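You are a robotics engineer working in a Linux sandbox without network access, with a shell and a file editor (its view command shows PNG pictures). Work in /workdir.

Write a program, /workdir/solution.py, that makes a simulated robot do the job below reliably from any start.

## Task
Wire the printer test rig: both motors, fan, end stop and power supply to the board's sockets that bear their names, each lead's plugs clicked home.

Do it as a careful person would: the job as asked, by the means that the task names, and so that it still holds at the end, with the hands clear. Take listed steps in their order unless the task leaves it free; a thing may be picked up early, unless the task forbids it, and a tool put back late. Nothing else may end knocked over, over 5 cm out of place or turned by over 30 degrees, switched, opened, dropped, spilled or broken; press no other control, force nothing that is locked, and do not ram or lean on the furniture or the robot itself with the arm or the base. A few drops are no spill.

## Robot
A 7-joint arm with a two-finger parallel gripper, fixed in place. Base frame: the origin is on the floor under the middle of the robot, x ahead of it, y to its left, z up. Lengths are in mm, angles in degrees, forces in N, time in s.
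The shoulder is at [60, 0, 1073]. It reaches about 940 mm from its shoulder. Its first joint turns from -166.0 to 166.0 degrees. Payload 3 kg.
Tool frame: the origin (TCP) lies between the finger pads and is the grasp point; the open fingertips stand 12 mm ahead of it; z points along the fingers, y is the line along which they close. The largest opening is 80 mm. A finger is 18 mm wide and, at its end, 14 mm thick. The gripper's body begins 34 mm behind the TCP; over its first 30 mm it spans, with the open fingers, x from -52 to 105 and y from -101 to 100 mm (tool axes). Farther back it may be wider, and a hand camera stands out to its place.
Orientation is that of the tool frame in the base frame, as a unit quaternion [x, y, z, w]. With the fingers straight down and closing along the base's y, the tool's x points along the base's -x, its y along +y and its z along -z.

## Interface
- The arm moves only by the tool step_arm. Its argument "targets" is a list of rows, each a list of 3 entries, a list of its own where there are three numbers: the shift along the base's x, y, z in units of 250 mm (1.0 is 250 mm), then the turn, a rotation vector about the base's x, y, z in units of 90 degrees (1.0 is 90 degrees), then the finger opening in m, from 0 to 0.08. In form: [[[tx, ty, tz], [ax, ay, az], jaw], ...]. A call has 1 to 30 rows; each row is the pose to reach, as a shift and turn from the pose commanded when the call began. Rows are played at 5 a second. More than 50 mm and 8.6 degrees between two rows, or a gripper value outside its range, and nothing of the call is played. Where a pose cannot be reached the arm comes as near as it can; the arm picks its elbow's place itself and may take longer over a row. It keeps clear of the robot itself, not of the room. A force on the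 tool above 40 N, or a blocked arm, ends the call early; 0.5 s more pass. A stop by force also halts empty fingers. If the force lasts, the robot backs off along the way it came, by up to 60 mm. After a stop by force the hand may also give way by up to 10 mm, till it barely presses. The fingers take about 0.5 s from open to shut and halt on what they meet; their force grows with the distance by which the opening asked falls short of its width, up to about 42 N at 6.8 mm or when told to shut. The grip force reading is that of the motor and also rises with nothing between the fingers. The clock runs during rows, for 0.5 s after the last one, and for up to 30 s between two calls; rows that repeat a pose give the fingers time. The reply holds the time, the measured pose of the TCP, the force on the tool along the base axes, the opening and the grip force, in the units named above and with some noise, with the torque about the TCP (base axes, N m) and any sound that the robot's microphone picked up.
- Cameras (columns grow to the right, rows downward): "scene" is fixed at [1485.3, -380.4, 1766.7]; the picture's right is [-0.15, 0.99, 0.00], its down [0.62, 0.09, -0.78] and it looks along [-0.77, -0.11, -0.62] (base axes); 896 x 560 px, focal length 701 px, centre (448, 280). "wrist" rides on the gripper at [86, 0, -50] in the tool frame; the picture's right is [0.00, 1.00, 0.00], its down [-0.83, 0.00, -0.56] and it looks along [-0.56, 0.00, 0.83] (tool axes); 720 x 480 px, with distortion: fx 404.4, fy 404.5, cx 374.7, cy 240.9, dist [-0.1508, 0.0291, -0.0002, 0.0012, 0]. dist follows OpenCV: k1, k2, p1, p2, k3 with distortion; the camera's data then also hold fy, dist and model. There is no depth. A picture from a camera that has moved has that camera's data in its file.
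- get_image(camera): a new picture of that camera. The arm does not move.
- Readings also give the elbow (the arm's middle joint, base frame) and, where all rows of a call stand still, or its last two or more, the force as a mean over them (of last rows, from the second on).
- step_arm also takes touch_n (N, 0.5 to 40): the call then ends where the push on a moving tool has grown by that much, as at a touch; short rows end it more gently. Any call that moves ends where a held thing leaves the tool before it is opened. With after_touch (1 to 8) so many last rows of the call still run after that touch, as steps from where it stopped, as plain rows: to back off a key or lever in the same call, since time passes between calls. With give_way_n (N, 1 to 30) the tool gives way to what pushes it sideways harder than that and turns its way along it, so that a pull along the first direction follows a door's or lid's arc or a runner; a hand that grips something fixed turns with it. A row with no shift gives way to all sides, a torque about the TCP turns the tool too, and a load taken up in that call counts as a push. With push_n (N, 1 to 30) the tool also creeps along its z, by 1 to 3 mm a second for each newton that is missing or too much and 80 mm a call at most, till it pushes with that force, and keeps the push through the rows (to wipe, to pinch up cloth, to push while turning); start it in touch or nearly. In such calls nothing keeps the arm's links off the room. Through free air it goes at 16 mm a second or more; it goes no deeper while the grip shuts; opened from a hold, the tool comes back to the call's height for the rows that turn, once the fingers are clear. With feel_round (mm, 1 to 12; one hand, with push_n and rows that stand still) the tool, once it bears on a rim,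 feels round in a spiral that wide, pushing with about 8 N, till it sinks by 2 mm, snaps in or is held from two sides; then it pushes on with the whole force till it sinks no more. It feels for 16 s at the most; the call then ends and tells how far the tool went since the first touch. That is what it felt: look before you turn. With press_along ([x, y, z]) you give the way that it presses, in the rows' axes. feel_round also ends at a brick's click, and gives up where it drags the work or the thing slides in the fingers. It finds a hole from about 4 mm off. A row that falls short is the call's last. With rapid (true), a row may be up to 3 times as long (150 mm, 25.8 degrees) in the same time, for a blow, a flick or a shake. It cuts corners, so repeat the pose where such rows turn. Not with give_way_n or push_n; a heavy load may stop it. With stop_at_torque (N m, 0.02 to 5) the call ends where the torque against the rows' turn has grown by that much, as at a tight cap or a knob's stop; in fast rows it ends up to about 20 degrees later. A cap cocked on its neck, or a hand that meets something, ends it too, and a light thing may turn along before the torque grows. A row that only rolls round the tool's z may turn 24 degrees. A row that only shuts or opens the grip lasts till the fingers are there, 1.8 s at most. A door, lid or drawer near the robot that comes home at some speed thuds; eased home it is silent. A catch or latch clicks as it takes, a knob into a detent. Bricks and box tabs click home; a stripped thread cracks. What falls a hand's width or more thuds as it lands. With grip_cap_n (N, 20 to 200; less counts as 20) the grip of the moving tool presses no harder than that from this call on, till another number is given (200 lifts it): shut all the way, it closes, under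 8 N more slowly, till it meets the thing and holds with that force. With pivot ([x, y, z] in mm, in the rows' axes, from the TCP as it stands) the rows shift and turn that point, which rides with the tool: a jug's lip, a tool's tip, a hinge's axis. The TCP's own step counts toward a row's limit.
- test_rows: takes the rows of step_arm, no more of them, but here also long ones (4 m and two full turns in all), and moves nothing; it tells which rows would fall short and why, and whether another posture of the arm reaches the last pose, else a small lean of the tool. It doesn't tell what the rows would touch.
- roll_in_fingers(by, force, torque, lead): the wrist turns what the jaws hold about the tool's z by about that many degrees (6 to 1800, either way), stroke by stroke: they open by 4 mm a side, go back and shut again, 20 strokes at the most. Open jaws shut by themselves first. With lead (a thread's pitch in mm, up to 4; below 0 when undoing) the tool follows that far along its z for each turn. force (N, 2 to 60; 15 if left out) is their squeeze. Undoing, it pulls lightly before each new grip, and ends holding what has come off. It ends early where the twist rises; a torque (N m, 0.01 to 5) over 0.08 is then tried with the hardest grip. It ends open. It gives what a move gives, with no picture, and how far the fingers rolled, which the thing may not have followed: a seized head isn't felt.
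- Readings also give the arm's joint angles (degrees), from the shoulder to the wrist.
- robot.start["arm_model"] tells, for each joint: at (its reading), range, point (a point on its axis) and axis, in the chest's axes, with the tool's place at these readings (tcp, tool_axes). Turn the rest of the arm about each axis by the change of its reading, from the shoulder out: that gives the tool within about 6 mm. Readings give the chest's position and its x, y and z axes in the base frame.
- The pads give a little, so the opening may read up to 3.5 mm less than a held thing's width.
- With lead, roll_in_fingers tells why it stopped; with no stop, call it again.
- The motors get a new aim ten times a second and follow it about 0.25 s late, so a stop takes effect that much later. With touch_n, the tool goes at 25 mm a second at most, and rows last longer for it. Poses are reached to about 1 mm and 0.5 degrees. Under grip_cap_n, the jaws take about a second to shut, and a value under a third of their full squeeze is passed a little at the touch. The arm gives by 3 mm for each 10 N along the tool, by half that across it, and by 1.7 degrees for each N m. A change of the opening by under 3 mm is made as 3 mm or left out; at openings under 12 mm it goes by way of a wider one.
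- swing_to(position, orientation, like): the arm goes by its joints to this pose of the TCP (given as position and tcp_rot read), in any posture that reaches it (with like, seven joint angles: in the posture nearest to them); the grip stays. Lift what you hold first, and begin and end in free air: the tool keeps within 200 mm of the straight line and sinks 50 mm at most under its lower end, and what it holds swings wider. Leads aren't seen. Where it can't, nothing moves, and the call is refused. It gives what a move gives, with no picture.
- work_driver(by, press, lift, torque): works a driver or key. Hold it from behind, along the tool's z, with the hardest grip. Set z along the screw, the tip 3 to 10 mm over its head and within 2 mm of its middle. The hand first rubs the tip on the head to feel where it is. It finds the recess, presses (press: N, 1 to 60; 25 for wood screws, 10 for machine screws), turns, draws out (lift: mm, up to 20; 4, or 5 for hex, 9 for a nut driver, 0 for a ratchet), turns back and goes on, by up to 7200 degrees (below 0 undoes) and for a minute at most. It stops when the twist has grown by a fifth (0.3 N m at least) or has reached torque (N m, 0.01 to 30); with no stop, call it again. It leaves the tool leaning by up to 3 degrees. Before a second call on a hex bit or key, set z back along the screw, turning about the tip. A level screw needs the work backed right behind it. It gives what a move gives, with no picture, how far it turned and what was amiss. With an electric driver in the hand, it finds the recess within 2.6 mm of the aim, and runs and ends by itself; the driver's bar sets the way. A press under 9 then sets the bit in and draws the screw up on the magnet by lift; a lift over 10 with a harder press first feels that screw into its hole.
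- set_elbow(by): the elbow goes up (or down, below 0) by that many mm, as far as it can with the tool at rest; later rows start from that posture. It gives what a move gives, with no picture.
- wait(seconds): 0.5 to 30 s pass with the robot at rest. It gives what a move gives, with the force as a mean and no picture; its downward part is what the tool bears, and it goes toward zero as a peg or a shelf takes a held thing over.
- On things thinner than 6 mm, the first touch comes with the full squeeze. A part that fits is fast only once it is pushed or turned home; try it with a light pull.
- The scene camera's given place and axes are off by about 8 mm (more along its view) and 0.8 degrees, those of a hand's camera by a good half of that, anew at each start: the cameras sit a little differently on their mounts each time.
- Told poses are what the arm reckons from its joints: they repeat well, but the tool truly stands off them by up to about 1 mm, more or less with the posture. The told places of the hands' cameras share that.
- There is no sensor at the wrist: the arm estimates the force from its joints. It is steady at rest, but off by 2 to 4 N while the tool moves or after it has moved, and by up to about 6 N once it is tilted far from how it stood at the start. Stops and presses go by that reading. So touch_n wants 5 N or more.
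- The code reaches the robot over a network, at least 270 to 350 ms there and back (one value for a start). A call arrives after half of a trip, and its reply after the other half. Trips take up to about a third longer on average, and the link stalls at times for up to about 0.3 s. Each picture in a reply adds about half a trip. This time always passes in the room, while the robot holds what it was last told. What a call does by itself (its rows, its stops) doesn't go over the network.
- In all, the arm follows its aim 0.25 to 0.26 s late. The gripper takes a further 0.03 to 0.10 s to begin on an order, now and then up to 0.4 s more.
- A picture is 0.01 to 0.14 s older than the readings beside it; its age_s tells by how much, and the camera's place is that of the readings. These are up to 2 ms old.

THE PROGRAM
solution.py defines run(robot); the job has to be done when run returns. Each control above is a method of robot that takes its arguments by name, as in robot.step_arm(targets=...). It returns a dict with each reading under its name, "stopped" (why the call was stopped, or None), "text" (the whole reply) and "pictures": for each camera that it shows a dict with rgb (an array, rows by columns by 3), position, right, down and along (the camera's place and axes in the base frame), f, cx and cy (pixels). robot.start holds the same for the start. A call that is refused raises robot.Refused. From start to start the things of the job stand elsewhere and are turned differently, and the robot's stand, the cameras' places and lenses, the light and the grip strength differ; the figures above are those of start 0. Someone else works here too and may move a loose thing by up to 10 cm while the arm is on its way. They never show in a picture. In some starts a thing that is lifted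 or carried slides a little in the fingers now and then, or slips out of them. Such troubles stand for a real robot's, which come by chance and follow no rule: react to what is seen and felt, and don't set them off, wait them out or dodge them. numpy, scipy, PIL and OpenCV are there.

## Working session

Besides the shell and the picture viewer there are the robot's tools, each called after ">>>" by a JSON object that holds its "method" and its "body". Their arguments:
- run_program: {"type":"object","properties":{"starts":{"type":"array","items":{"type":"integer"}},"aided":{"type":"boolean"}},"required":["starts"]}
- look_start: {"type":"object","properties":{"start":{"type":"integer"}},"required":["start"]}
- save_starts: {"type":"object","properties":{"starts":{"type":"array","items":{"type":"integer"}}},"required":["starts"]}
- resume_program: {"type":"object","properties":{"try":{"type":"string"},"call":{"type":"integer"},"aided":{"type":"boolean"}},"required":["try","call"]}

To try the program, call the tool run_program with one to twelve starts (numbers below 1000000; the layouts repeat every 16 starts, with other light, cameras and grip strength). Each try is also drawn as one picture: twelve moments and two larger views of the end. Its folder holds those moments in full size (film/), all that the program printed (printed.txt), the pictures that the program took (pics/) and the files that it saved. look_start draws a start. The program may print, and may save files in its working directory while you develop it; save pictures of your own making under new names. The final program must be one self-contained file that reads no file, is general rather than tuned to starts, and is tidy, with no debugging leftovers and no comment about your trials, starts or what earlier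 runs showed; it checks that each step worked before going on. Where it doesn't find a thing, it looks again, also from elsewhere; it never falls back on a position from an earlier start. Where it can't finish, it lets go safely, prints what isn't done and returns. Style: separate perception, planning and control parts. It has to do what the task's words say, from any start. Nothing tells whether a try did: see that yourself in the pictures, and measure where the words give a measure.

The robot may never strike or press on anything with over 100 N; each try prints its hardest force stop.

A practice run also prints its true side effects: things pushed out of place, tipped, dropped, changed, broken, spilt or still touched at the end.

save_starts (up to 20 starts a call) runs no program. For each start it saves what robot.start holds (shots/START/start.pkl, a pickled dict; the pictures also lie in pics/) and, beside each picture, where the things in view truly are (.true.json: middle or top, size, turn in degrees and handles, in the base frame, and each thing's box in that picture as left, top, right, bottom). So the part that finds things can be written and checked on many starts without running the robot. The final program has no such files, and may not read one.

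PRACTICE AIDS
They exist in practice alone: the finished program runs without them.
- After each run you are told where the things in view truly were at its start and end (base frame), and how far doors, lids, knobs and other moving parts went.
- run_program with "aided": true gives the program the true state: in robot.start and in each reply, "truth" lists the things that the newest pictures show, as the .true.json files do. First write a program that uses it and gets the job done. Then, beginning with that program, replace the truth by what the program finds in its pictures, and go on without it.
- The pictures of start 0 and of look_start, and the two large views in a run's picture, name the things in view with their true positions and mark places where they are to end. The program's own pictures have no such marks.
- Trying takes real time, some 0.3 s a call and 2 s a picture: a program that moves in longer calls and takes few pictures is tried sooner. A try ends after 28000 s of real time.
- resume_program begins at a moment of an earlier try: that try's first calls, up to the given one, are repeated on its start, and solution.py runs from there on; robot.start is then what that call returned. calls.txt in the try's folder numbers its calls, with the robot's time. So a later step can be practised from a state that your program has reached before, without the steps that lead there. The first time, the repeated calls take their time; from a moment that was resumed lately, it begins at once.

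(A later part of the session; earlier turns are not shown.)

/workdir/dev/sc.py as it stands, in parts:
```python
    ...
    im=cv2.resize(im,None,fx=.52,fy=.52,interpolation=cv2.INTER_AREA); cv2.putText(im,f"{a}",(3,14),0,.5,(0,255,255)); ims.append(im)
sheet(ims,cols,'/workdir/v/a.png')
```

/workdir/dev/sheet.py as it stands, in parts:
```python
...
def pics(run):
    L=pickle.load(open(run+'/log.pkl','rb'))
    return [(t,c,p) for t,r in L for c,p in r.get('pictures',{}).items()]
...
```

>>> {"method": "run_program", "body": {"starts": [1000,1001,1002,1003,1004,1005,1006,1007,1008,1009]}}

```text
start 1000: the program ran to its end; ended at 1068 s after 563 calls; force stops 0; side effects: none; picture: runs/072_start1000/film.png
truly, at the start (base frame, mm): green motor lead middle [737.0, 262.0, 883.0]; green plug middle [664.0, 238.0, 885.0], turned -54.0 degrees; green plug middle [692.0, 199.0, 885.0], turned -54.0 degrees; red fan lead middle [653.0, 131.0, 883.0]; red plug middle [587.0, 169.0, 885.0], turned -102.0 degrees; red plug middle [577.0, 123.0, 885.0], turned -102.0 degrees; yellow power lead middle [637.0, -337.0, 883.0]; yellow plug middle [562.0, -318.0, 885.0], turned -87.0 degrees; yellow plug middle [565.0, -366.0, 885.0], turned -87.0 degrees; white switch lead middle [591.0, -422.0, 883.0]; white plug middle [515.0, -415.0, 885.0], turned -77.0 degrees; white plug middle [526.0, -462.0, 885.0], turned -77.0 degrees; blue motor lead middle [639.0, -550.0, 883.0]; blue plug middle [571.0, -515.0, 885.0], turned -99.0 degrees; blue plug middle [563.0, -563.0, 885.0], turned -99.0 degrees; glass wash jar middle [790.0, -80.0, 925.0], turned -90.0 degrees
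truly, at the end (base frame, mm): green motor lead middle [631.0, -108.0, 945.0]; green plug middle [646.0, -143.0, 950.0], turned -90.0 degrees; green plug middle [563.0, -72.0, 915.0], turned -90.0 degrees; red fan lead middle [618.0, -144.0, 949.0]; red plug middle [626.0, -209.0, 914.0], turned -89.0 degrees; red plug middle [563.0, -104.0, 915.0], turned -90.0 degrees; yellow power lead middle [557.0, -6.0, 977.0]; yellow plug middle [562.0, -39.0, 916.0], turned -90.0 degrees; yellow plug middle [583.0, 28.0, 940.0], turned 90.0 degrees; white switch lead middle [591.0, -190.0, 974.0]; white plug middle [562.0, -138.0, 915.0], turned -90.0 degrees; white plug middle [562.0, -233.0, 914.0], turned -90.0 degrees; blue motor lead middle [612.0, -120.0, 952.0]; blue plug middle [646.0, -63.0, 950.0], turned -91.0 degrees; blue plug middle [563.0, -173.0, 916.0], turned 90.0 degrees; frame corner screw middle [770.0, -228.0, 902.0], turned to 0.0 degrees (shut 0.0, open 1440.0)
truly, parts that move: frame corner screw turns from 0 (shut) to 1440 (open) degrees: 0 at the start, 0 to 0 on the way, 0 at the end
All ten plugs have clicked home.

start 1001: the program ran to its end; ended at 1345 s after 671 calls; force stops 0; side effects: none; picture: runs/072_start1001/film.png
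truly, at the start (base frame, mm): green motor lead middle [709.0, 219.0, 883.0]; green plug middle [633.0, 229.0, 885.0], turned -80.0 degrees; green plug middle [642.0, 182.0, 885.0], turned -80.0 degrees; red fan lead middle [626.0, 108.0, 883.0]; red plug middle [570.0, 160.0, 885.0], turned -115.0 degrees; red plug middle [550.0, 116.0, 885.0], turned -115.0 degrees; yellow power lead middle [603.0, -334.0, 883.0]; yellow plug middle [526.0, -332.0, 885.0], turned -74.0 degrees; yellow plug middle [539.0, -378.0, 885.0], turned -74.0 degrees; white switch lead middle [696.0, -405.0, 883.0]; white plug middle [620.0, -392.0, 885.0], turned -82.0 degrees; white plug middle [627.0, -440.0, 885.0], turned -82.0 degrees; blue motor lead middle [725.0, -535.0, 883.0]; blue plug middle [659.0, -497.0, 885.0], turned -102.0 degrees; blue plug middle [649.0, -544.0, 885.0], turned -102.0 degrees
truly, at the end (base frame, mm): green motor lead middle [631.0, -104.0, 947.0]; green plug middle [646.0, -143.0, 949.0], turned -90.0 degrees; green plug middle [563.0, -73.0, 915.0], turned -91.0 degrees; red fan lead middle [617.0, -145.0, 954.0]; red plug middle [626.0, -209.0, 914.0], turned -90.0 degrees; red plug middle [563.0, -104.0, 915.0], turned -91.0 degrees; yellow power lead middle [572.0, -3.0, 963.0]; yellow plug middle [563.0, -39.0, 915.0], turned -90.0 degrees; yellow plug middle [584.0, 28.0, 940.0], turned 90.0 degrees; white switch lead middle [575.0, -187.0, 980.0]; white plug middle [563.0, -138.0, 915.0], turned -90.0 degrees; white plug middle [561.0, -233.0, 914.0], turned 90.0 degrees; blue motor lead middle [615.0, -122.0, 957.0]; blue plug middle [646.0, -63.0, 950.0], turned -91.0 degrees; blue plug middle [563.0, -172.0, 915.0], turned 90.0 degrees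; frame corner screw middle [770.0, -228.0, 902.0], turned to 0.0 degrees (shut 0.0, open 1440.0)
truly, parts that move: frame corner screw turns from 0 (shut) to 1440 (open) degrees: 0 at the start, 0 to 0 on the way, 0 at the end
end stop lead: a pose is out of reach
All ten plugs have clicked home.

start 1002: the program ran to its end; ended at 2922 s after 1452 calls; force stops 1, the hardest at 40 N; side effects: none; picture: runs/072_start1002/film.png
truly, at the start (base frame, mm): green motor lead middle [788.0, 383.0, 883.0]; green plug middle [728.0, 431.0, 885.0], turned -111.0 degrees; green plug middle [711.0, 386.0, 885.0], turned -111.0 degrees; red fan lead middle [684.0, 356.0, 883.0]; red plug middle [613.0, 390.0, 885.0], turned -91.0 degrees; red plug middle [612.0, 342.0, 885.0], turned -91.0 degrees; yellow power lead middle [838.0, -139.0, 883.0]; yellow plug middle [763.0, -118.0, 885.0], turned -86.0 degrees; yellow plug middle [767.0, -166.0, 885.0], turned -86.0 degrees; white switch lead middle [734.0, -274.0, 883.0]; white plug middle [683.0, -212.0, 885.0], turned -125.0 degrees; white plug middle [662.0, -255.0, 885.0], turned -124.0 degrees; blue motor lead middle [801.0, -321.0, 883.0]; blue plug middle [726.0, -330.0, 886.0], turned -65.0 degrees; blue plug middle [744.0, -375.0, 885.0], turned -62.0 degrees
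truly, at the end (base frame, mm): green motor lead middle [732.0, 92.0, 945.0]; green plug middle [745.0, 57.0, 950.0], turned -90.0 degrees; green plug middle [663.0, 128.0, 915.0], turned -91.0 degrees; red fan lead middle [723.0, 42.0, 948.0]; red plug middle [726.0, -9.0, 914.0], turned -87.0 degrees; red plug middle [664.0, 95.0, 916.0], turned -90.0 degrees; yellow power lead middle [652.0, 192.0, 971.0]; yellow plug middle [663.0, 161.0, 915.0], turned -90.0 degrees; yellow plug middle [682.0, 228.0, 940.0], turned 90.0 degrees; white switch lead middle [671.0, 15.0, 928.0]; white plug middle [662.0, -33.0, 914.0], turned 89.0 degrees; white plug middle [664.0, 63.0, 915.0], turned -91.0 degrees; blue motor lead middle [731.0, 84.0, 960.0]; blue plug middle [746.0, 137.0, 950.0], turned -90.0 degrees; blue plug middle [664.0, 29.0, 915.0], turned 90.0 degrees; frame corner screw middle [870.0, -28.0, 902.0], turned to 0.0 degrees (shut 0.0, open 1440.0)
truly, parts that move: frame corner screw turns from 0 (shut) to 1440 (open) degrees: 0 at the start, 0 to 0 on the way, 0 at the end
Y motor lead: the fingers did not close squarely on the plug
X motor lead: the plug is not in the hand
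X motor lead: no plug can be gripped where it lies
end stop lead: the plug did not click home
X motor lead: it has come out of board X MOTOR
end stop lead: the plug did not click home
end stop lead: no plug can be gripped where it lies
X motor lead: no plug can be gripped where it lies
X motor lead: its other plug does not hang free
X motor lead: its other plug does not hang free
X motor lead: no plug can be gripped where it lies
X motor lead: the fingers did not close squarely on the plug
X motor lead: no plug can be gripped where it lies
X motor lead: the plug can not be stood up as it is held
X motor lead: the plug can not be stood up as it is held
X motor lead: the plug can not be stood up as it is held
X motor lead: the plug can not be stood up as it is held
X motor lead: the plug can not be stood up as it is held
X motor lead: the plug can not be stood up as it is held
All ten plugs have clicked home.

start 1003: the program ran to its end; ended at 1053 s after 557 calls; force stops 0; side effects: none; picture: runs/072_start1003/film.png
truly, at the start (base frame, mm): green motor lead middle [764.0, 354.0, 883.0]; green plug middle [704.0, 403.0, 885.0], turned -111.0 degrees; green plug middle [687.0, 358.0, 885.0], turned -111.0 degrees; red fan lead middle [697.0, 300.0, 883.0]; red plug middle [622.0, 314.0, 885.0], turned -82.0 degrees; red plug middle [629.0, 267.0, 885.0], turned -82.0 degrees; yellow power lead middle [681.0, -181.0, 883.0]; yellow plug middle [608.0, -159.0, 885.0], turned -88.0 degrees; yellow plug middle [609.0, -207.0, 885.0], turned -88.0 degrees; white switch lead middle [693.0, -255.0, 883.0]; white plug middle [617.0, -267.0, 885.0], turned -63.0 degrees; white plug middle [639.0, -310.0, 885.0], turned -63.0 degrees;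 blue motor lead middle [759.0, -401.0, 883.0]; blue plug middle [694.0, -360.0, 885.0], turned -104.0 degrees; blue plug middle [683.0, -407.0, 885.0], turned -104.0 degrees
truly, at the end (base frame, mm): green motor lead middle [681.0, 47.0, 949.0]; green plug middle [696.0, 7.0, 949.0], turned -90.0 degrees; green plug middle [613.0, 77.0, 915.0], turned -91.0 degrees; red fan lead middle [667.0, 6.0, 955.0]; red plug middle [676.0, -59.0, 914.0], turned -90.0 degrees; red plug middle [613.0, 45.0, 915.0], turned -90.0 degrees; yellow power lead middle [603.0, 141.0, 973.0]; yellow plug middle [613.0, 111.0, 914.0], turned -90.0 degrees; yellow plug middle [632.0, 178.0, 940.0], turned 89.0 degrees; white switch lead middle [655.0, -48.0, 956.0]; white plug middle [614.0, 12.0, 915.0], turned -90.0 degrees; white plug middle [614.0, -83.0, 914.0], turned -90.0 degrees; blue motor lead middle [663.0, 30.0, 958.0]; blue plug middle [696.0, 87.0, 950.0], turned -90.0 degrees; blue plug middle [613.0, -21.0, 915.0], turned 90.0 degrees; frame corner screw middle [820.0, -78.0, 902.0], turned to 0.0 degrees (shut 0.0, open 1440.0)
truly, parts that move: frame corner screw turns from 0 (shut) to 1440 (open) degrees: 0 at the start, 0 to 0 on the way, 0 at the end
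All ten plugs have clicked home.

start 1004: the program ran to its end; ended at 1032 s after 553 calls; force stops 0; side effects: none; picture: runs/072_start1004/film.png
truly, at the start (base frame, mm): green motor lead middle [592.0, 453.0, 883.0]; green plug middle [517.0, 468.0, 885.0], turned -84.0 degrees; green plug middle [522.0, 421.0, 885.0], turned -84.0 degrees; red fan lead middle [670.0, 309.0, 883.0]; red plug middle [616.0, 364.0, 885.0], turned -118.0 degrees; red plug middle [594.0, 321.0, 885.0], turned -118.0 degrees; yellow power lead middle [607.0, -143.0, 883.0]; yellow plug middle [540.0, -106.0, 885.0], turned -101.0 degrees; yellow plug middle [531.0, -153.0, 885.0], turned -101.0 degrees; white switch lead middle [748.0, -223.0, 883.0]; white plug middle [672.0, -210.0, 885.0], turned -82.0 degrees; white plug middle [679.0, -257.0, 885.0], turned -82.0 degrees; blue motor lead middle [750.0, -308.0, 883.0]; blue plug middle [674.0, -300.0, 885.0], turned -78.0 degrees; blue plug middle [684.0, -347.0, 885.0], turned -78.0 degrees
truly, at the end (base frame, mm): green motor lead middle [631.0, 92.0, 943.0]; green plug middle [646.0, 57.0, 950.0], turned -90.0 degrees; green plug middle [564.0, 128.0, 915.0], turned -91.0 degrees; red fan lead middle [617.0, 55.0, 956.0]; red plug middle [627.0, -9.0, 914.0], turned -90.0 degrees; red plug middle [563.0, 95.0, 915.0], turned -91.0 degrees; yellow power lead middle [558.0, 189.0, 975.0]; yellow plug middle [563.0, 161.0, 915.0], turned -90.0 degrees; yellow plug middle [583.0, 228.0, 940.0], turned 90.0 degrees; white switch lead middle [589.0, 26.0, 936.0]; white plug middle [564.0, 62.0, 915.0], turned -90.0 degrees; white plug middle [562.0, -34.0, 914.0], turned 90.0 degrees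; blue motor lead middle [614.0, 77.0, 957.0]; blue plug middle [646.0, 137.0, 950.0], turned -90.0 degrees; blue plug middle [563.0, 29.0, 915.0], turned 90.0 degrees; frame corner screw middle [770.0, -28.0, 902.0], turned to 0.0 degrees (shut 0.0, open 1440.0)
truly, parts that move: frame corner screw turns from 0 (shut) to 1440 (open) degrees: 0 at the start, 0 to 0 on the way, 0 at the end
All ten plugs have clicked home.

start 1005: the program ran to its end; ended at 1084 s after 569 calls; force stops 0; side effects: none; picture: runs/072_start1005/film.png
truly, at the start (base frame, mm): green motor lead middle [748.0, 412.0, 883.0]; green plug middle [671.0, 410.0, 885.0], turned -70.0 degrees; green plug middle [687.0, 365.0, 885.0], turned -70.0 degrees; red fan lead middle [776.0, 268.0, 883.0]; red plug middle [703.0, 293.0, 885.0], turned -91.0 degrees; red plug middle [703.0, 245.0, 885.0], turned -91.0 degrees; yellow power lead middle [635.0, -220.0, 883.0]; yellow plug middle [564.0, -192.0, 885.0], turned -94.0 degrees; yellow plug middle [561.0, -240.0, 885.0], turned -94.0 degrees; white switch lead middle [658.0, -323.0, 883.0]; white plug middle [604.0, -308.0, 885.0], turned -118.0 degrees; white plug middle [581.0, -351.0, 885.0], turned -118.0 degrees; blue motor lead middle [717.0, -401.0, 883.0]; blue plug middle [665.0, -345.0, 886.0], turned -119.0 degrees; blue plug middle [642.0, -387.0, 885.0], turned -119.0 degrees
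truly, at the end (base frame, mm): green motor lead middle [684.0, 42.0, 947.0]; green plug middle [696.0, 7.0, 950.0], turned -90.0 degrees; green plug middle [614.0, 76.0, 916.0], turned -90.0 degrees; red fan lead middle [663.0, 4.0, 950.0]; red plug middle [614.0, 46.0, 916.0], turned -90.0 degrees; red plug middle [677.0, -59.0, 914.0], turned 91.0 degrees; yellow power lead middle [656.0, 136.0, 971.0]; yellow plug middle [633.0, 178.0, 940.0], turned -90.0 degrees; yellow plug middle [612.0, 112.0, 915.0], turned -90.0 degrees; white switch lead middle [646.0, -17.0, 956.0]; white plug middle [613.0, 12.0, 915.0], turned -90.0 degrees; white plug middle [611.0, -83.0, 915.0], turned -90.0 degrees; blue motor lead middle [677.0, 25.0, 966.0]; blue plug middle [613.0, -21.0, 915.0], turned -89.0 degrees; blue plug middle [696.0, 87.0, 950.0], turned -91.0 degrees; frame corner screw middle [820.0, -78.0, 902.0], turned to 0.0 degrees (shut 0.0, open 1440.0)
truly, parts that move: frame corner screw turns from 0 (shut) to 1440 (open) degrees: 0 at the start, 0 to 0 on the way, 0 at the end
end stop lead: stopped in row 3: the held thing left the tool; the commanded pose is now the measured one
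All ten plugs have clicked home.

start 1006: the program ran to its end; ended at 10291 s after 6271 calls; force stops 4, the hardest at 40 N; side effects: rig red lead a on the floor; rig red lead b on the floor; picture: runs/072_start1006/film.png
truly, at the start (base frame, mm): green motor lead middle [780.0, 416.0, 883.0]; green plug middle [710.0, 448.0, 885.0], turned -96.0 degrees; green plug middle [705.0, 400.0, 885.0], turned -96.0 degrees; red fan lead middle [815.0, 330.0, 883.0]; red plug middle [743.0, 357.0, 885.0], turned -92.0 degrees; red plug middle [742.0, 309.0, 885.0], turned -92.0 degrees; yellow power lead middle [750.0, -186.0, 883.0]; yellow plug middle [680.0, -153.0, 885.0], turned -97.0 degrees; yellow plug middle [674.0, -201.0, 885.0], turned -97.0 degrees; white switch lead middle [885.0, -230.0, 883.0]; white plug middle [814.0, -205.0, 885.0], turned -90.0 degrees; white plug middle [810.0, -252.0, 885.0], turned -92.0 degrees; blue motor lead middle [770.0, -316.0, 883.0]; blue plug middle [697.0, -339.0, 885.0], turned -54.0 degrees; blue plug middle [725.0, -378.0, 885.0], turned -54.0 degrees
truly, at the end (base frame, mm): red fan lead middle [593.0, 532.0, 16.0]; red plug middle [656.0, 548.0, 9.0], turned -153.0 degrees; red plug middle [578.0, 476.0, 9.0], turned -95.0 degrees; yellow power lead middle [738.0, 201.0, 942.0]; yellow plug middle [714.0, 161.0, 915.0], turned 90.0 degrees; yellow plug middle [732.0, 227.0, 940.0], turned 90.0 degrees; white switch lead middle [738.0, 30.0, 934.0]; white plug middle [714.0, 62.0, 915.0], turned -90.0 degrees; white plug middle [712.0, -33.0, 914.0], turned 90.0 degrees; blue motor lead middle [767.0, 79.0, 953.0]; blue plug middle [796.0, 137.0, 949.0], turned -90.0 degrees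; blue plug middle [713.0, 28.0, 915.0], turned 89.0 degrees; frame corner screw middle [920.0, -28.0, 902.0], turned to 0.0 degrees (shut 0.0, open 1440.0); glass wash jar middle [940.0, 120.0, 925.0], turned -90.0 degrees; frame corner middle [951.0, -50.0, 889.0], turned -90.0 degrees
truly, parts that move: frame corner screw turns from 0 (shut) to 1440 (open) degrees: 0 at the start, 0 to 0 on the way, 0 at the end; spares case latch slides from 0 (shut) to 26 (open) mm: 0 at the start, 0 to 0 on the way, 0 at the end
not be pinched where it lies
fan lead: a pose is out of reach
fan lead: a pose is out of reach
fan lead: a pose is out of reach
fan lead: the cord can not be pinched where it lies
fan lead: a pose is out of reach
fan lead: a pose is out of reach
fan lead: a pose is out of reach
fan lead: the cord can not be pinched where it lies
fan lead: a pose is out of reach
fan lead: a pose is out of reach
fan lead: a pose is out of reach
fan lead: the cord can not be pinched where it lies
fan lead: a pose is out of reach
fan lead: a pose is out of reach
fan lead: a pose is out of reach
fan lead: the cord can not be pinched where it lies
fan lead: a pose is out of reach
fan lead: a pose is out of reach
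fan lead: a pose is out of reach
fan lead: the cord can not be pinched where it lies
fan lead: a pose is out of reach
fan lead: a pose is out of reach
fan lead: a pose is out of reach
fan lead: the cord can not be pinched where it lies
fan lead: a pose is out of reach
fan lead: a pose is out of reach
fan lead: a pose is out of reach
fan lead: the cord can not be pinched where it lies
fan lead: a pose is out of reach
fan lead: a pose is out of reach
fan lead: a pose is out of reach
fan lead: the cord can not be pinched where it lies
fan lead: a pose is out of reach
fan lead: a pose is out of reach
fan lead: a pose is out of reach
fan lead: the cord can not be pinched where it lies
fan lead: a pose is out of reach
fan lead: a pose is out of reach
fan lead: a pose is out of reach
fan lead: the cord can not be pinched where it lies
fan lead: a pose is out of reach
fan lead: a pose is out of reach
fan lead: a pose is out of reach
fan lead: the cord can not be pinched where it lies
fan lead: a pose is out of reach
fan lead: a pose is out of reach
fan lead: a pose is out of reach
fan lead: the cord can not be pinched where it lies
power lead: its other plug does not hang free
power lead: its other plug does not hang free
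power lead: the plug is not in the hand
power lead: it has come out of POWER SUPPLY
power lead: the fingers did not close squarely on the plug
power lead: it has come out of board POWER
power lead: the fingers did not close squarely on the plug
power lead: no plug can be gripped where it lies
power lead: no plug can be gripped where it lies
power lead: no plug can be gripped where it lies
power lead: a pose is out of reach
power lead: a pose is out of reach
Not done: Y motor lead at board Y MOTOR, Y motor lead at Y MOTOR, fan lead at board FAN, fan lead at FAN

start 1007: the program ran to its end; ended at 1203 s after 610 calls; force stops 0; side effects: none; picture: runs/072_start1007/film.png
truly, at the start (base frame, mm): green motor lead middle [731.0, 334.0, 883.0]; green plug middle [654.0, 337.0, 885.0], turned -75.0 degrees; green plug middle [667.0, 291.0, 885.0], turned -75.0 degrees; red fan lead middle [649.0, 212.0, 883.0]; red plug middle [600.0, 271.0, 885.0], turned -122.0 degrees; red plug middle [575.0, 231.0, 885.0], turned -122.0 degrees; yellow power lead middle [677.0, -259.0, 883.0]; yellow plug middle [601.0, -246.0, 885.0], turned -82.0 degrees; yellow plug middle [608.0, -293.0, 885.0], turned -82.0 degrees; white switch lead middle [752.0, -376.0, 883.0]; white plug middle [689.0, -333.0, 885.0], turned -106.0 degrees; white plug middle [675.0, -379.0, 885.0], turned -106.0 degrees; blue motor lead middle [686.0, -502.0, 883.0]; blue plug middle [626.0, -455.0, 885.0], turned -110.0 degrees; blue plug middle [609.0, -500.0, 885.0], turned -110.0 degrees
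truly, at the end (base frame, mm): green motor lead middle [680.0, -3.0, 948.0]; green plug middle [696.0, -43.0, 950.0], turned -90.0 degrees; green plug middle [613.0, 27.0, 915.0], turned -91.0 degrees; red fan lead middle [668.0, -44.0, 951.0]; red plug middle [677.0, -109.0, 914.0], turned -90.0 degrees; red plug middle [613.0, -5.0, 915.0], turned -91.0 degrees; yellow power lead middle [608.0, 87.0, 973.0]; yellow plug middle [615.0, 61.0, 915.0], turned -90.0 degrees; yellow plug middle [632.0, 128.0, 940.0], turned 90.0 degrees; white switch lead middle [630.0, -73.0, 936.0]; white plug middle [613.0, -38.0, 915.0], turned -90.0 degrees; white plug middle [612.0, -134.0, 914.0], turned 90.0 degrees; blue motor lead middle [662.0, -19.0, 955.0]; blue plug middle [696.0, 37.0, 950.0], turned -91.0 degrees; blue plug middle [613.0, -70.0, 915.0], turned 91.0 degrees; frame corner screw middle [820.0, -128.0, 902.0], turned to 0.0 degrees (shut 0.0, open 1440.0)
truly, parts that move: frame corner screw turns from 0 (shut) to 1440 (open) degrees: 0 at the start, 0 to 0 on the way, 0 at the end
end stop lead: the plug has slid in the fingers
end stop lead: the plug has slid in the fingers
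All ten plugs have clicked home.

start 1008: the program ran to its end; ended at 1513 s after 783 calls; force stops 0; side effects: none; picture: runs/072_start1008/film.png
truly, at the start (base frame, mm): green motor lead middle [735.0, -179.0, 884.0]; green plug middle [744.0, -102.0, 885.0], turned -169.0 degrees; green plug middle [697.0, -113.0, 885.0], turned -169.0 degrees; red fan lead middle [728.0, -249.0, 883.0]; red plug middle [679.0, -190.0, 886.0], turned -121.0 degrees; red plug middle [655.0, -231.0, 885.0], turned -124.0 degrees; yellow power lead middle [422.0, -678.0, 883.0]; yellow plug middle [401.0, -604.0, 885.0], turned -146.0 degrees; yellow plug middle [361.0, -631.0, 885.0], turned -146.0 degrees; white switch lead middle [317.0, -638.0, 883.0]; white plug middle [259.0, -582.0, 885.0], turned -106.0 degrees; white plug middle [246.0, -628.0, 885.0], turned -106.0 degrees; blue motor lead middle [208.0, -751.0, 883.0]; blue plug middle [192.0, -676.0, 885.0], turned -150.0 degrees; blue plug middle [151.0, -700.0, 885.0], turned -150.0 degrees
truly, at the end (base frame, mm): green motor lead middle [543.0, -412.0, 956.0]; green plug middle [524.0, -343.0, 915.0], turned -135.0 degrees; green plug middle [533.0, -452.0, 950.0], turned 45.0 degrees; red fan lead middle [468.0, -401.0, 930.0]; red plug middle [472.0, -484.0, 914.0], turned 44.0 degrees; red plug middle [501.0, -366.0, 915.0], turned 45.0 degrees; yellow power lead middle [564.0, -292.0, 974.0]; yellow plug middle [547.0, -320.0, 915.0], turned -135.0 degrees; yellow plug middle [608.0, -286.0, 940.0], turned 45.0 degrees; white switch lead middle [463.0, -460.0, 956.0]; white plug middle [478.0, -391.0, 915.0], turned -135.0 degrees; white plug middle [410.0, -457.0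, 914.0], turned -135.0 degrees; blue motor lead middle [521.0, -417.0, 959.0]; blue plug middle [589.0, -395.0, 950.0], turned -135.0 degrees; blue plug middle [453.0, -414.0, 915.0], turned 46.0 degrees; frame corner screw middle [560.0, -600.0, 902.0], turned to 0.0 degrees (shut 0.0, open 1440.0)
truly, parts that move: frame corner screw turns from 0 (shut) to 1440 (open) degrees: 0 at the start, 0 to 0 on the way, 0 at the end
fan lead: the plug can not go in as it is held
fan lead: its other plug does not hang free
fan lead: its other plug does not hang free
fan lead: the fingers did not close squarely on the plug
fan lead: no plug can be gripped where it lies
All ten plugs have clicked home.

start 1009: the program ran to its end; ended at 1255 s after 660 calls; force stops 0; side effects: none; picture: runs/072_start1009/film.png
truly, at the start (base frame, mm): green motor lead middle [880.0, 287.0, 883.0]; green plug middle [817.0, 331.0, 885.0], turned -108.0 degrees; green plug middle [803.0, 286.0, 885.0], turned -108.0 degrees; red fan lead middle [808.0, 249.0, 883.0]; red plug middle [737.0, 283.0, 885.0], turned -93.0 degrees; red plug middle [734.0, 235.0, 885.0], turned -93.0 degrees; yellow power lead middle [745.0, -272.0, 883.0]; yellow plug middle [690.0, -255.0, 885.0], turned -116.0 degrees; yellow plug middle [669.0, -298.0, 885.0], turned -116.0 degrees; white switch lead middle [845.0, -304.0, 883.0]; white plug middle [769.0, -289.0, 885.0], turned -84.0 degrees; white plug middle [775.0, -337.0, 885.0], turned -84.0 degrees; blue motor lead middle [745.0, -406.0, 883.0]; blue plug middle [669.0, -415.0, 885.0], turned -65.0 degrees; blue plug middle [689.0, -459.0, 885.0], turned -65.0 degrees
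truly, at the end (base frame, mm): green motor lead middle [783.0, -6.0, 945.0]; green plug middle [797.0, -43.0, 950.0], turned -90.0 degrees; green plug middle [713.0, 28.0, 915.0], turned -90.0 degrees; red fan lead middle [766.0, -44.0, 955.0]; red plug middle [775.0, -109.0, 914.0], turned -90.0 degrees; red plug middle [714.0, -5.0, 915.0], turned -90.0 degrees; yellow power lead middle [751.0, 93.0, 953.0]; yellow plug middle [713.0, 61.0, 915.0], turned -90.0 degrees; yellow plug middle [732.0, 128.0, 939.0], turned 90.0 degrees; white switch lead middle [721.0, -92.0, 980.0]; white plug middle [713.0, -38.0, 915.0], turned -90.0 degrees; white plug middle [711.0, -133.0, 914.0], turned 90.0 degrees; blue motor lead middle [760.0, -22.0, 959.0]; blue plug middle [796.0, 37.0, 950.0], turned -90.0 degrees; blue plug middle [713.0, -72.0, 915.0], turned 91.0 degrees; frame corner screw middle [920.0, -128.0, 902.0], turned to 0.0 degrees (shut 0.0, open 1440.0)
truly, parts that move: frame corner screw turns from 0 (shut) to 1440 (open) degrees: 0 at the start, 0 to 0 on the way, 0 at the end
Y motor lead: the plug has slid in the fingers
power lead: the plug did not click home
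All ten plugs have clicked home.
```

```bash
cd /workdir; ls runs/072_start1006 | head; ls runs/072_start1006/pics | wc -l; uniq -c runs/072_start1006/printed.txt | head -40 | cut -c1-140; ls runs/072_start1006/pics | head -5; head -3 runs/072_start1006/calls.txt
```

```text
calls.txt
film
film.png
pics
printed.txt
solution.py
4400
      1 Y motor lead: its other plug does not hang free
      2 Y motor lead: a pose is out of reach
      1 Y motor lead: stopped in row 8: the force on the tool passed its limit at 40 N (the readings are from after the stop); the commanded
      3 Y motor lead: something is in the way of the fingers
      1 Y motor lead: stopped in row 10: the force on the tool passed its limit at 40 N (the readings are from after the stop); the commande
      3 Y motor lead: something is in the way of the fingers
      1 Y motor lead: stopped in row 9: the force on the tool passed its limit at 40 N (the readings are from after the stop); the commanded
      1 Y motor lead: the plug has slid in the fingers
      1 Y motor lead: its other plug does not hang free
      3 Y motor lead: a pose is out of reach
      2 Y motor lead: the fingers did not close squarely on the plug
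      1 Y motor lead: something is in the way of the fingers
      7 Y motor lead: a pose is out of reach
      1 Y motor lead: the fingers did not close squarely on the plug
      5 Y motor lead: a pose is out of reach
      1 Y motor lead: the plug is not in the hand
      1 Y motor lead: no plug can be gripped where it lies
      1 Y motor lead: the fingers did not close squarely on the plug
      1 Y motor lead: the plug has slid in the fingers
      1 Y motor lead: stopped in row 2: the held thing left the tool; the commanded pose is now the measured one
      1 Y motor lead: no plug can be gripped where it lies
      1 Y motor lead: the plug is not in the hand
      3 Y motor lead: a pose is out of reach
      1 Y motor lead: stopped in row 13: the force on the tool passed its limit at 40 N (the readings are from after the stop); the commande
      4 Y motor lead: a pose is out of reach
      1 Y motor lead: no loose plug was found
      1 Y motor lead: the cord can not be pinched where it lies
      1 Y motor lead: no loose plug was found
      1 Y motor lead: the cord can not be pinched where it lies
      3 Y motor lead: a pose is out of reach
      1 Y motor lead: the cord can not be pinched where it lies
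      5 Y motor lead: a pose is out of reach
      1 Y motor lead: the cord can not be pinched where it lies
      3 Y motor lead: a pose is out of reach
      1 Y motor lead: the cord can not be pinched where it lies
      3 Y motor lead: a pose is out of reach
      1 Y motor lead: the cord can not be pinched where it lies
      3 Y motor lead: a pose is out of reach
      1 Y motor lead: the cord can not be pinched where it lies
      3 Y motor lead: a pose is out of reach
000_scene.json
000_scene.png
000_wrist.json
000_wrist.png
002_wrist.json
1 3.7 s step_arm
2 4.0 s get_image
3 6.8 s step_arm
```

View /workdir/runs/072_start1006/film.png

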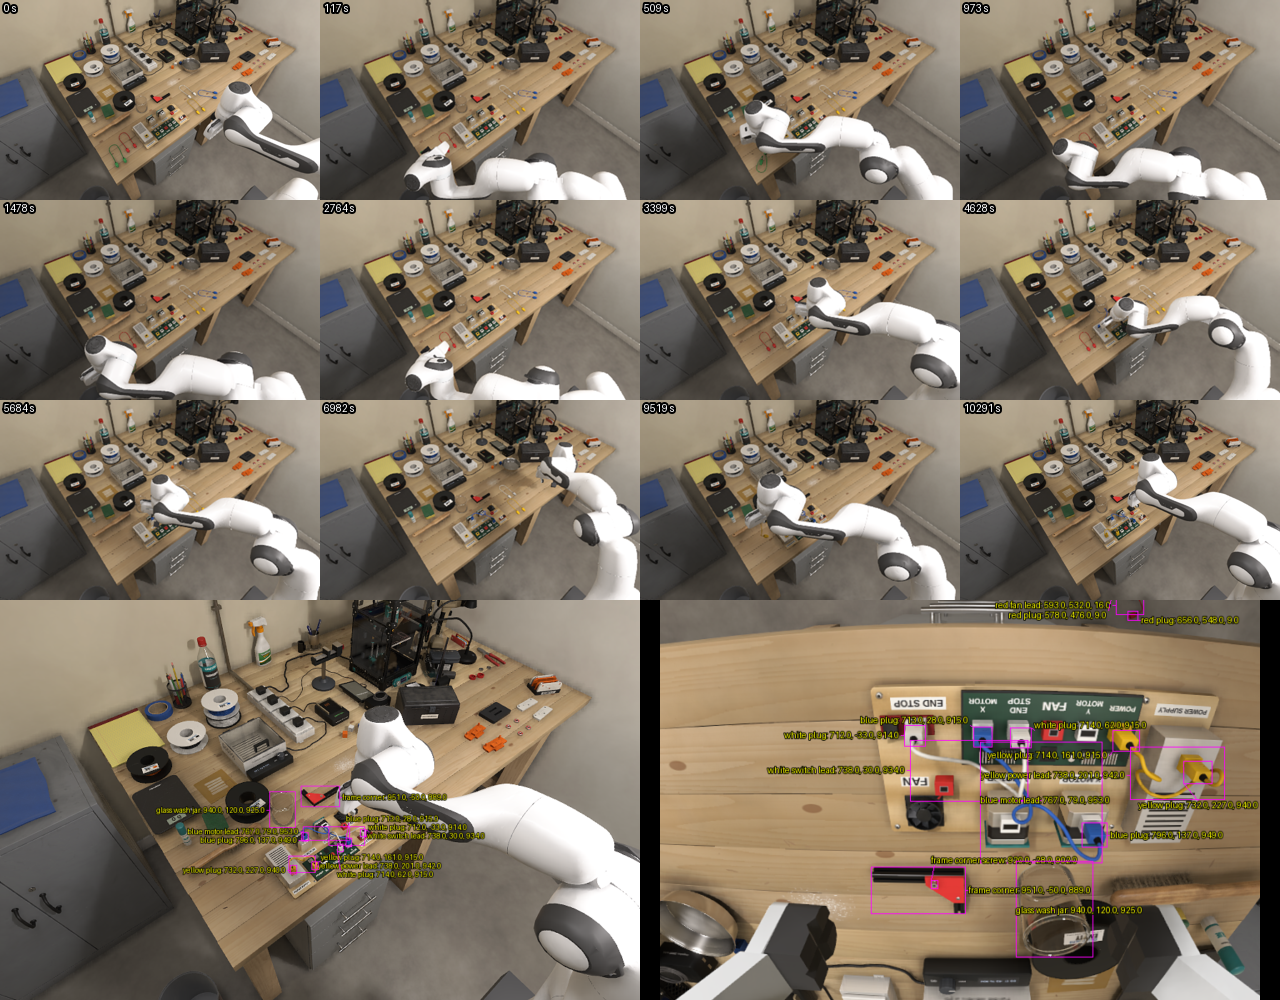

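```bash
cd /workdir; grep get_image runs/072_start1006/calls.txt | head -30 | awk '{printf "%s:%s ",$1,$2}'; echo; ls runs/072_start1006/pics/*wrist.png | head -30 | xargs -n1 basename | tr '\n' ' '; cat > dev/pics.py <<'EOF'
# pics.py RUNDIR cols scale call...
import sys,cv2,numpy as np,glob
d=sys.argv[1]; cols=int(sys.argv[2]); sc=float(sys.argv[3]); ims=[]
fs=sorted(glob.glob(f'/workdir/runs/{d}/pics/*wrist.png'),key=lambda f:int(f.split('/')[-1].split('_')[0]))
for a in sys.argv[4:]:
    f=fs[int(a)]; im=cv2.resize(cv2.imread(f),None,fx=sc,fy=sc,interpolation=cv2.INTER_AREA); cv2.putText(im,a+' '+f.split('/')[-1],(3,14),0,.5,(0,255,255)); ims.append(im)
while len(ims)%cols: ims.append(ims[0]*0)
cv2.imwrite('/workdir/v/a.png',np.vstack([np.hstack(ims[i:i+cols]) for i in range(0,len(ims),cols)]))
EOF
python3 dev/pics.py 072_start1006 4 0.5 7 9 10 11 12 13 14 15 16 17 18 19
```

```text
2:4.0 4:7.1 6:10.2 8:13.3 10:15.4 12:21.1 14:22.8 16:24.5 18:32.5 23:39.4 26:49.6 40:72.5 42:81.4 45:87.3 58:109.6 64:121.6 70:134.6 72:138.1 74:139.8 76:141.7 78:150.4 83:157.3 97:183.5 103:195.5 109:208.6 111:211.9 113:213.6 115:215.3 117:221.6 122:228.4 
000_wrist.png 002_wrist.png 005_wrist.png 007_wrist.png 010_wrist.png 012_wrist.png 015_wrist.png 017_wrist.png 019_wrist.png 022_wrist.png 028_wrist.png 032_wrist.png 049_wrist.png 052_wrist.png 056_wrist.png 072_wrist.png 080_wrist.png 088_wrist.png 090_wrist.png 092_wrist.png 095_wrist.png 098_wrist.png 1003_wrist.png 1009_wrist.png 1015_wrist.png 1018_wrist.png 1020_wrist.png 1022_wrist.png 1028_wrist.png 1030_wrist.png 
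```

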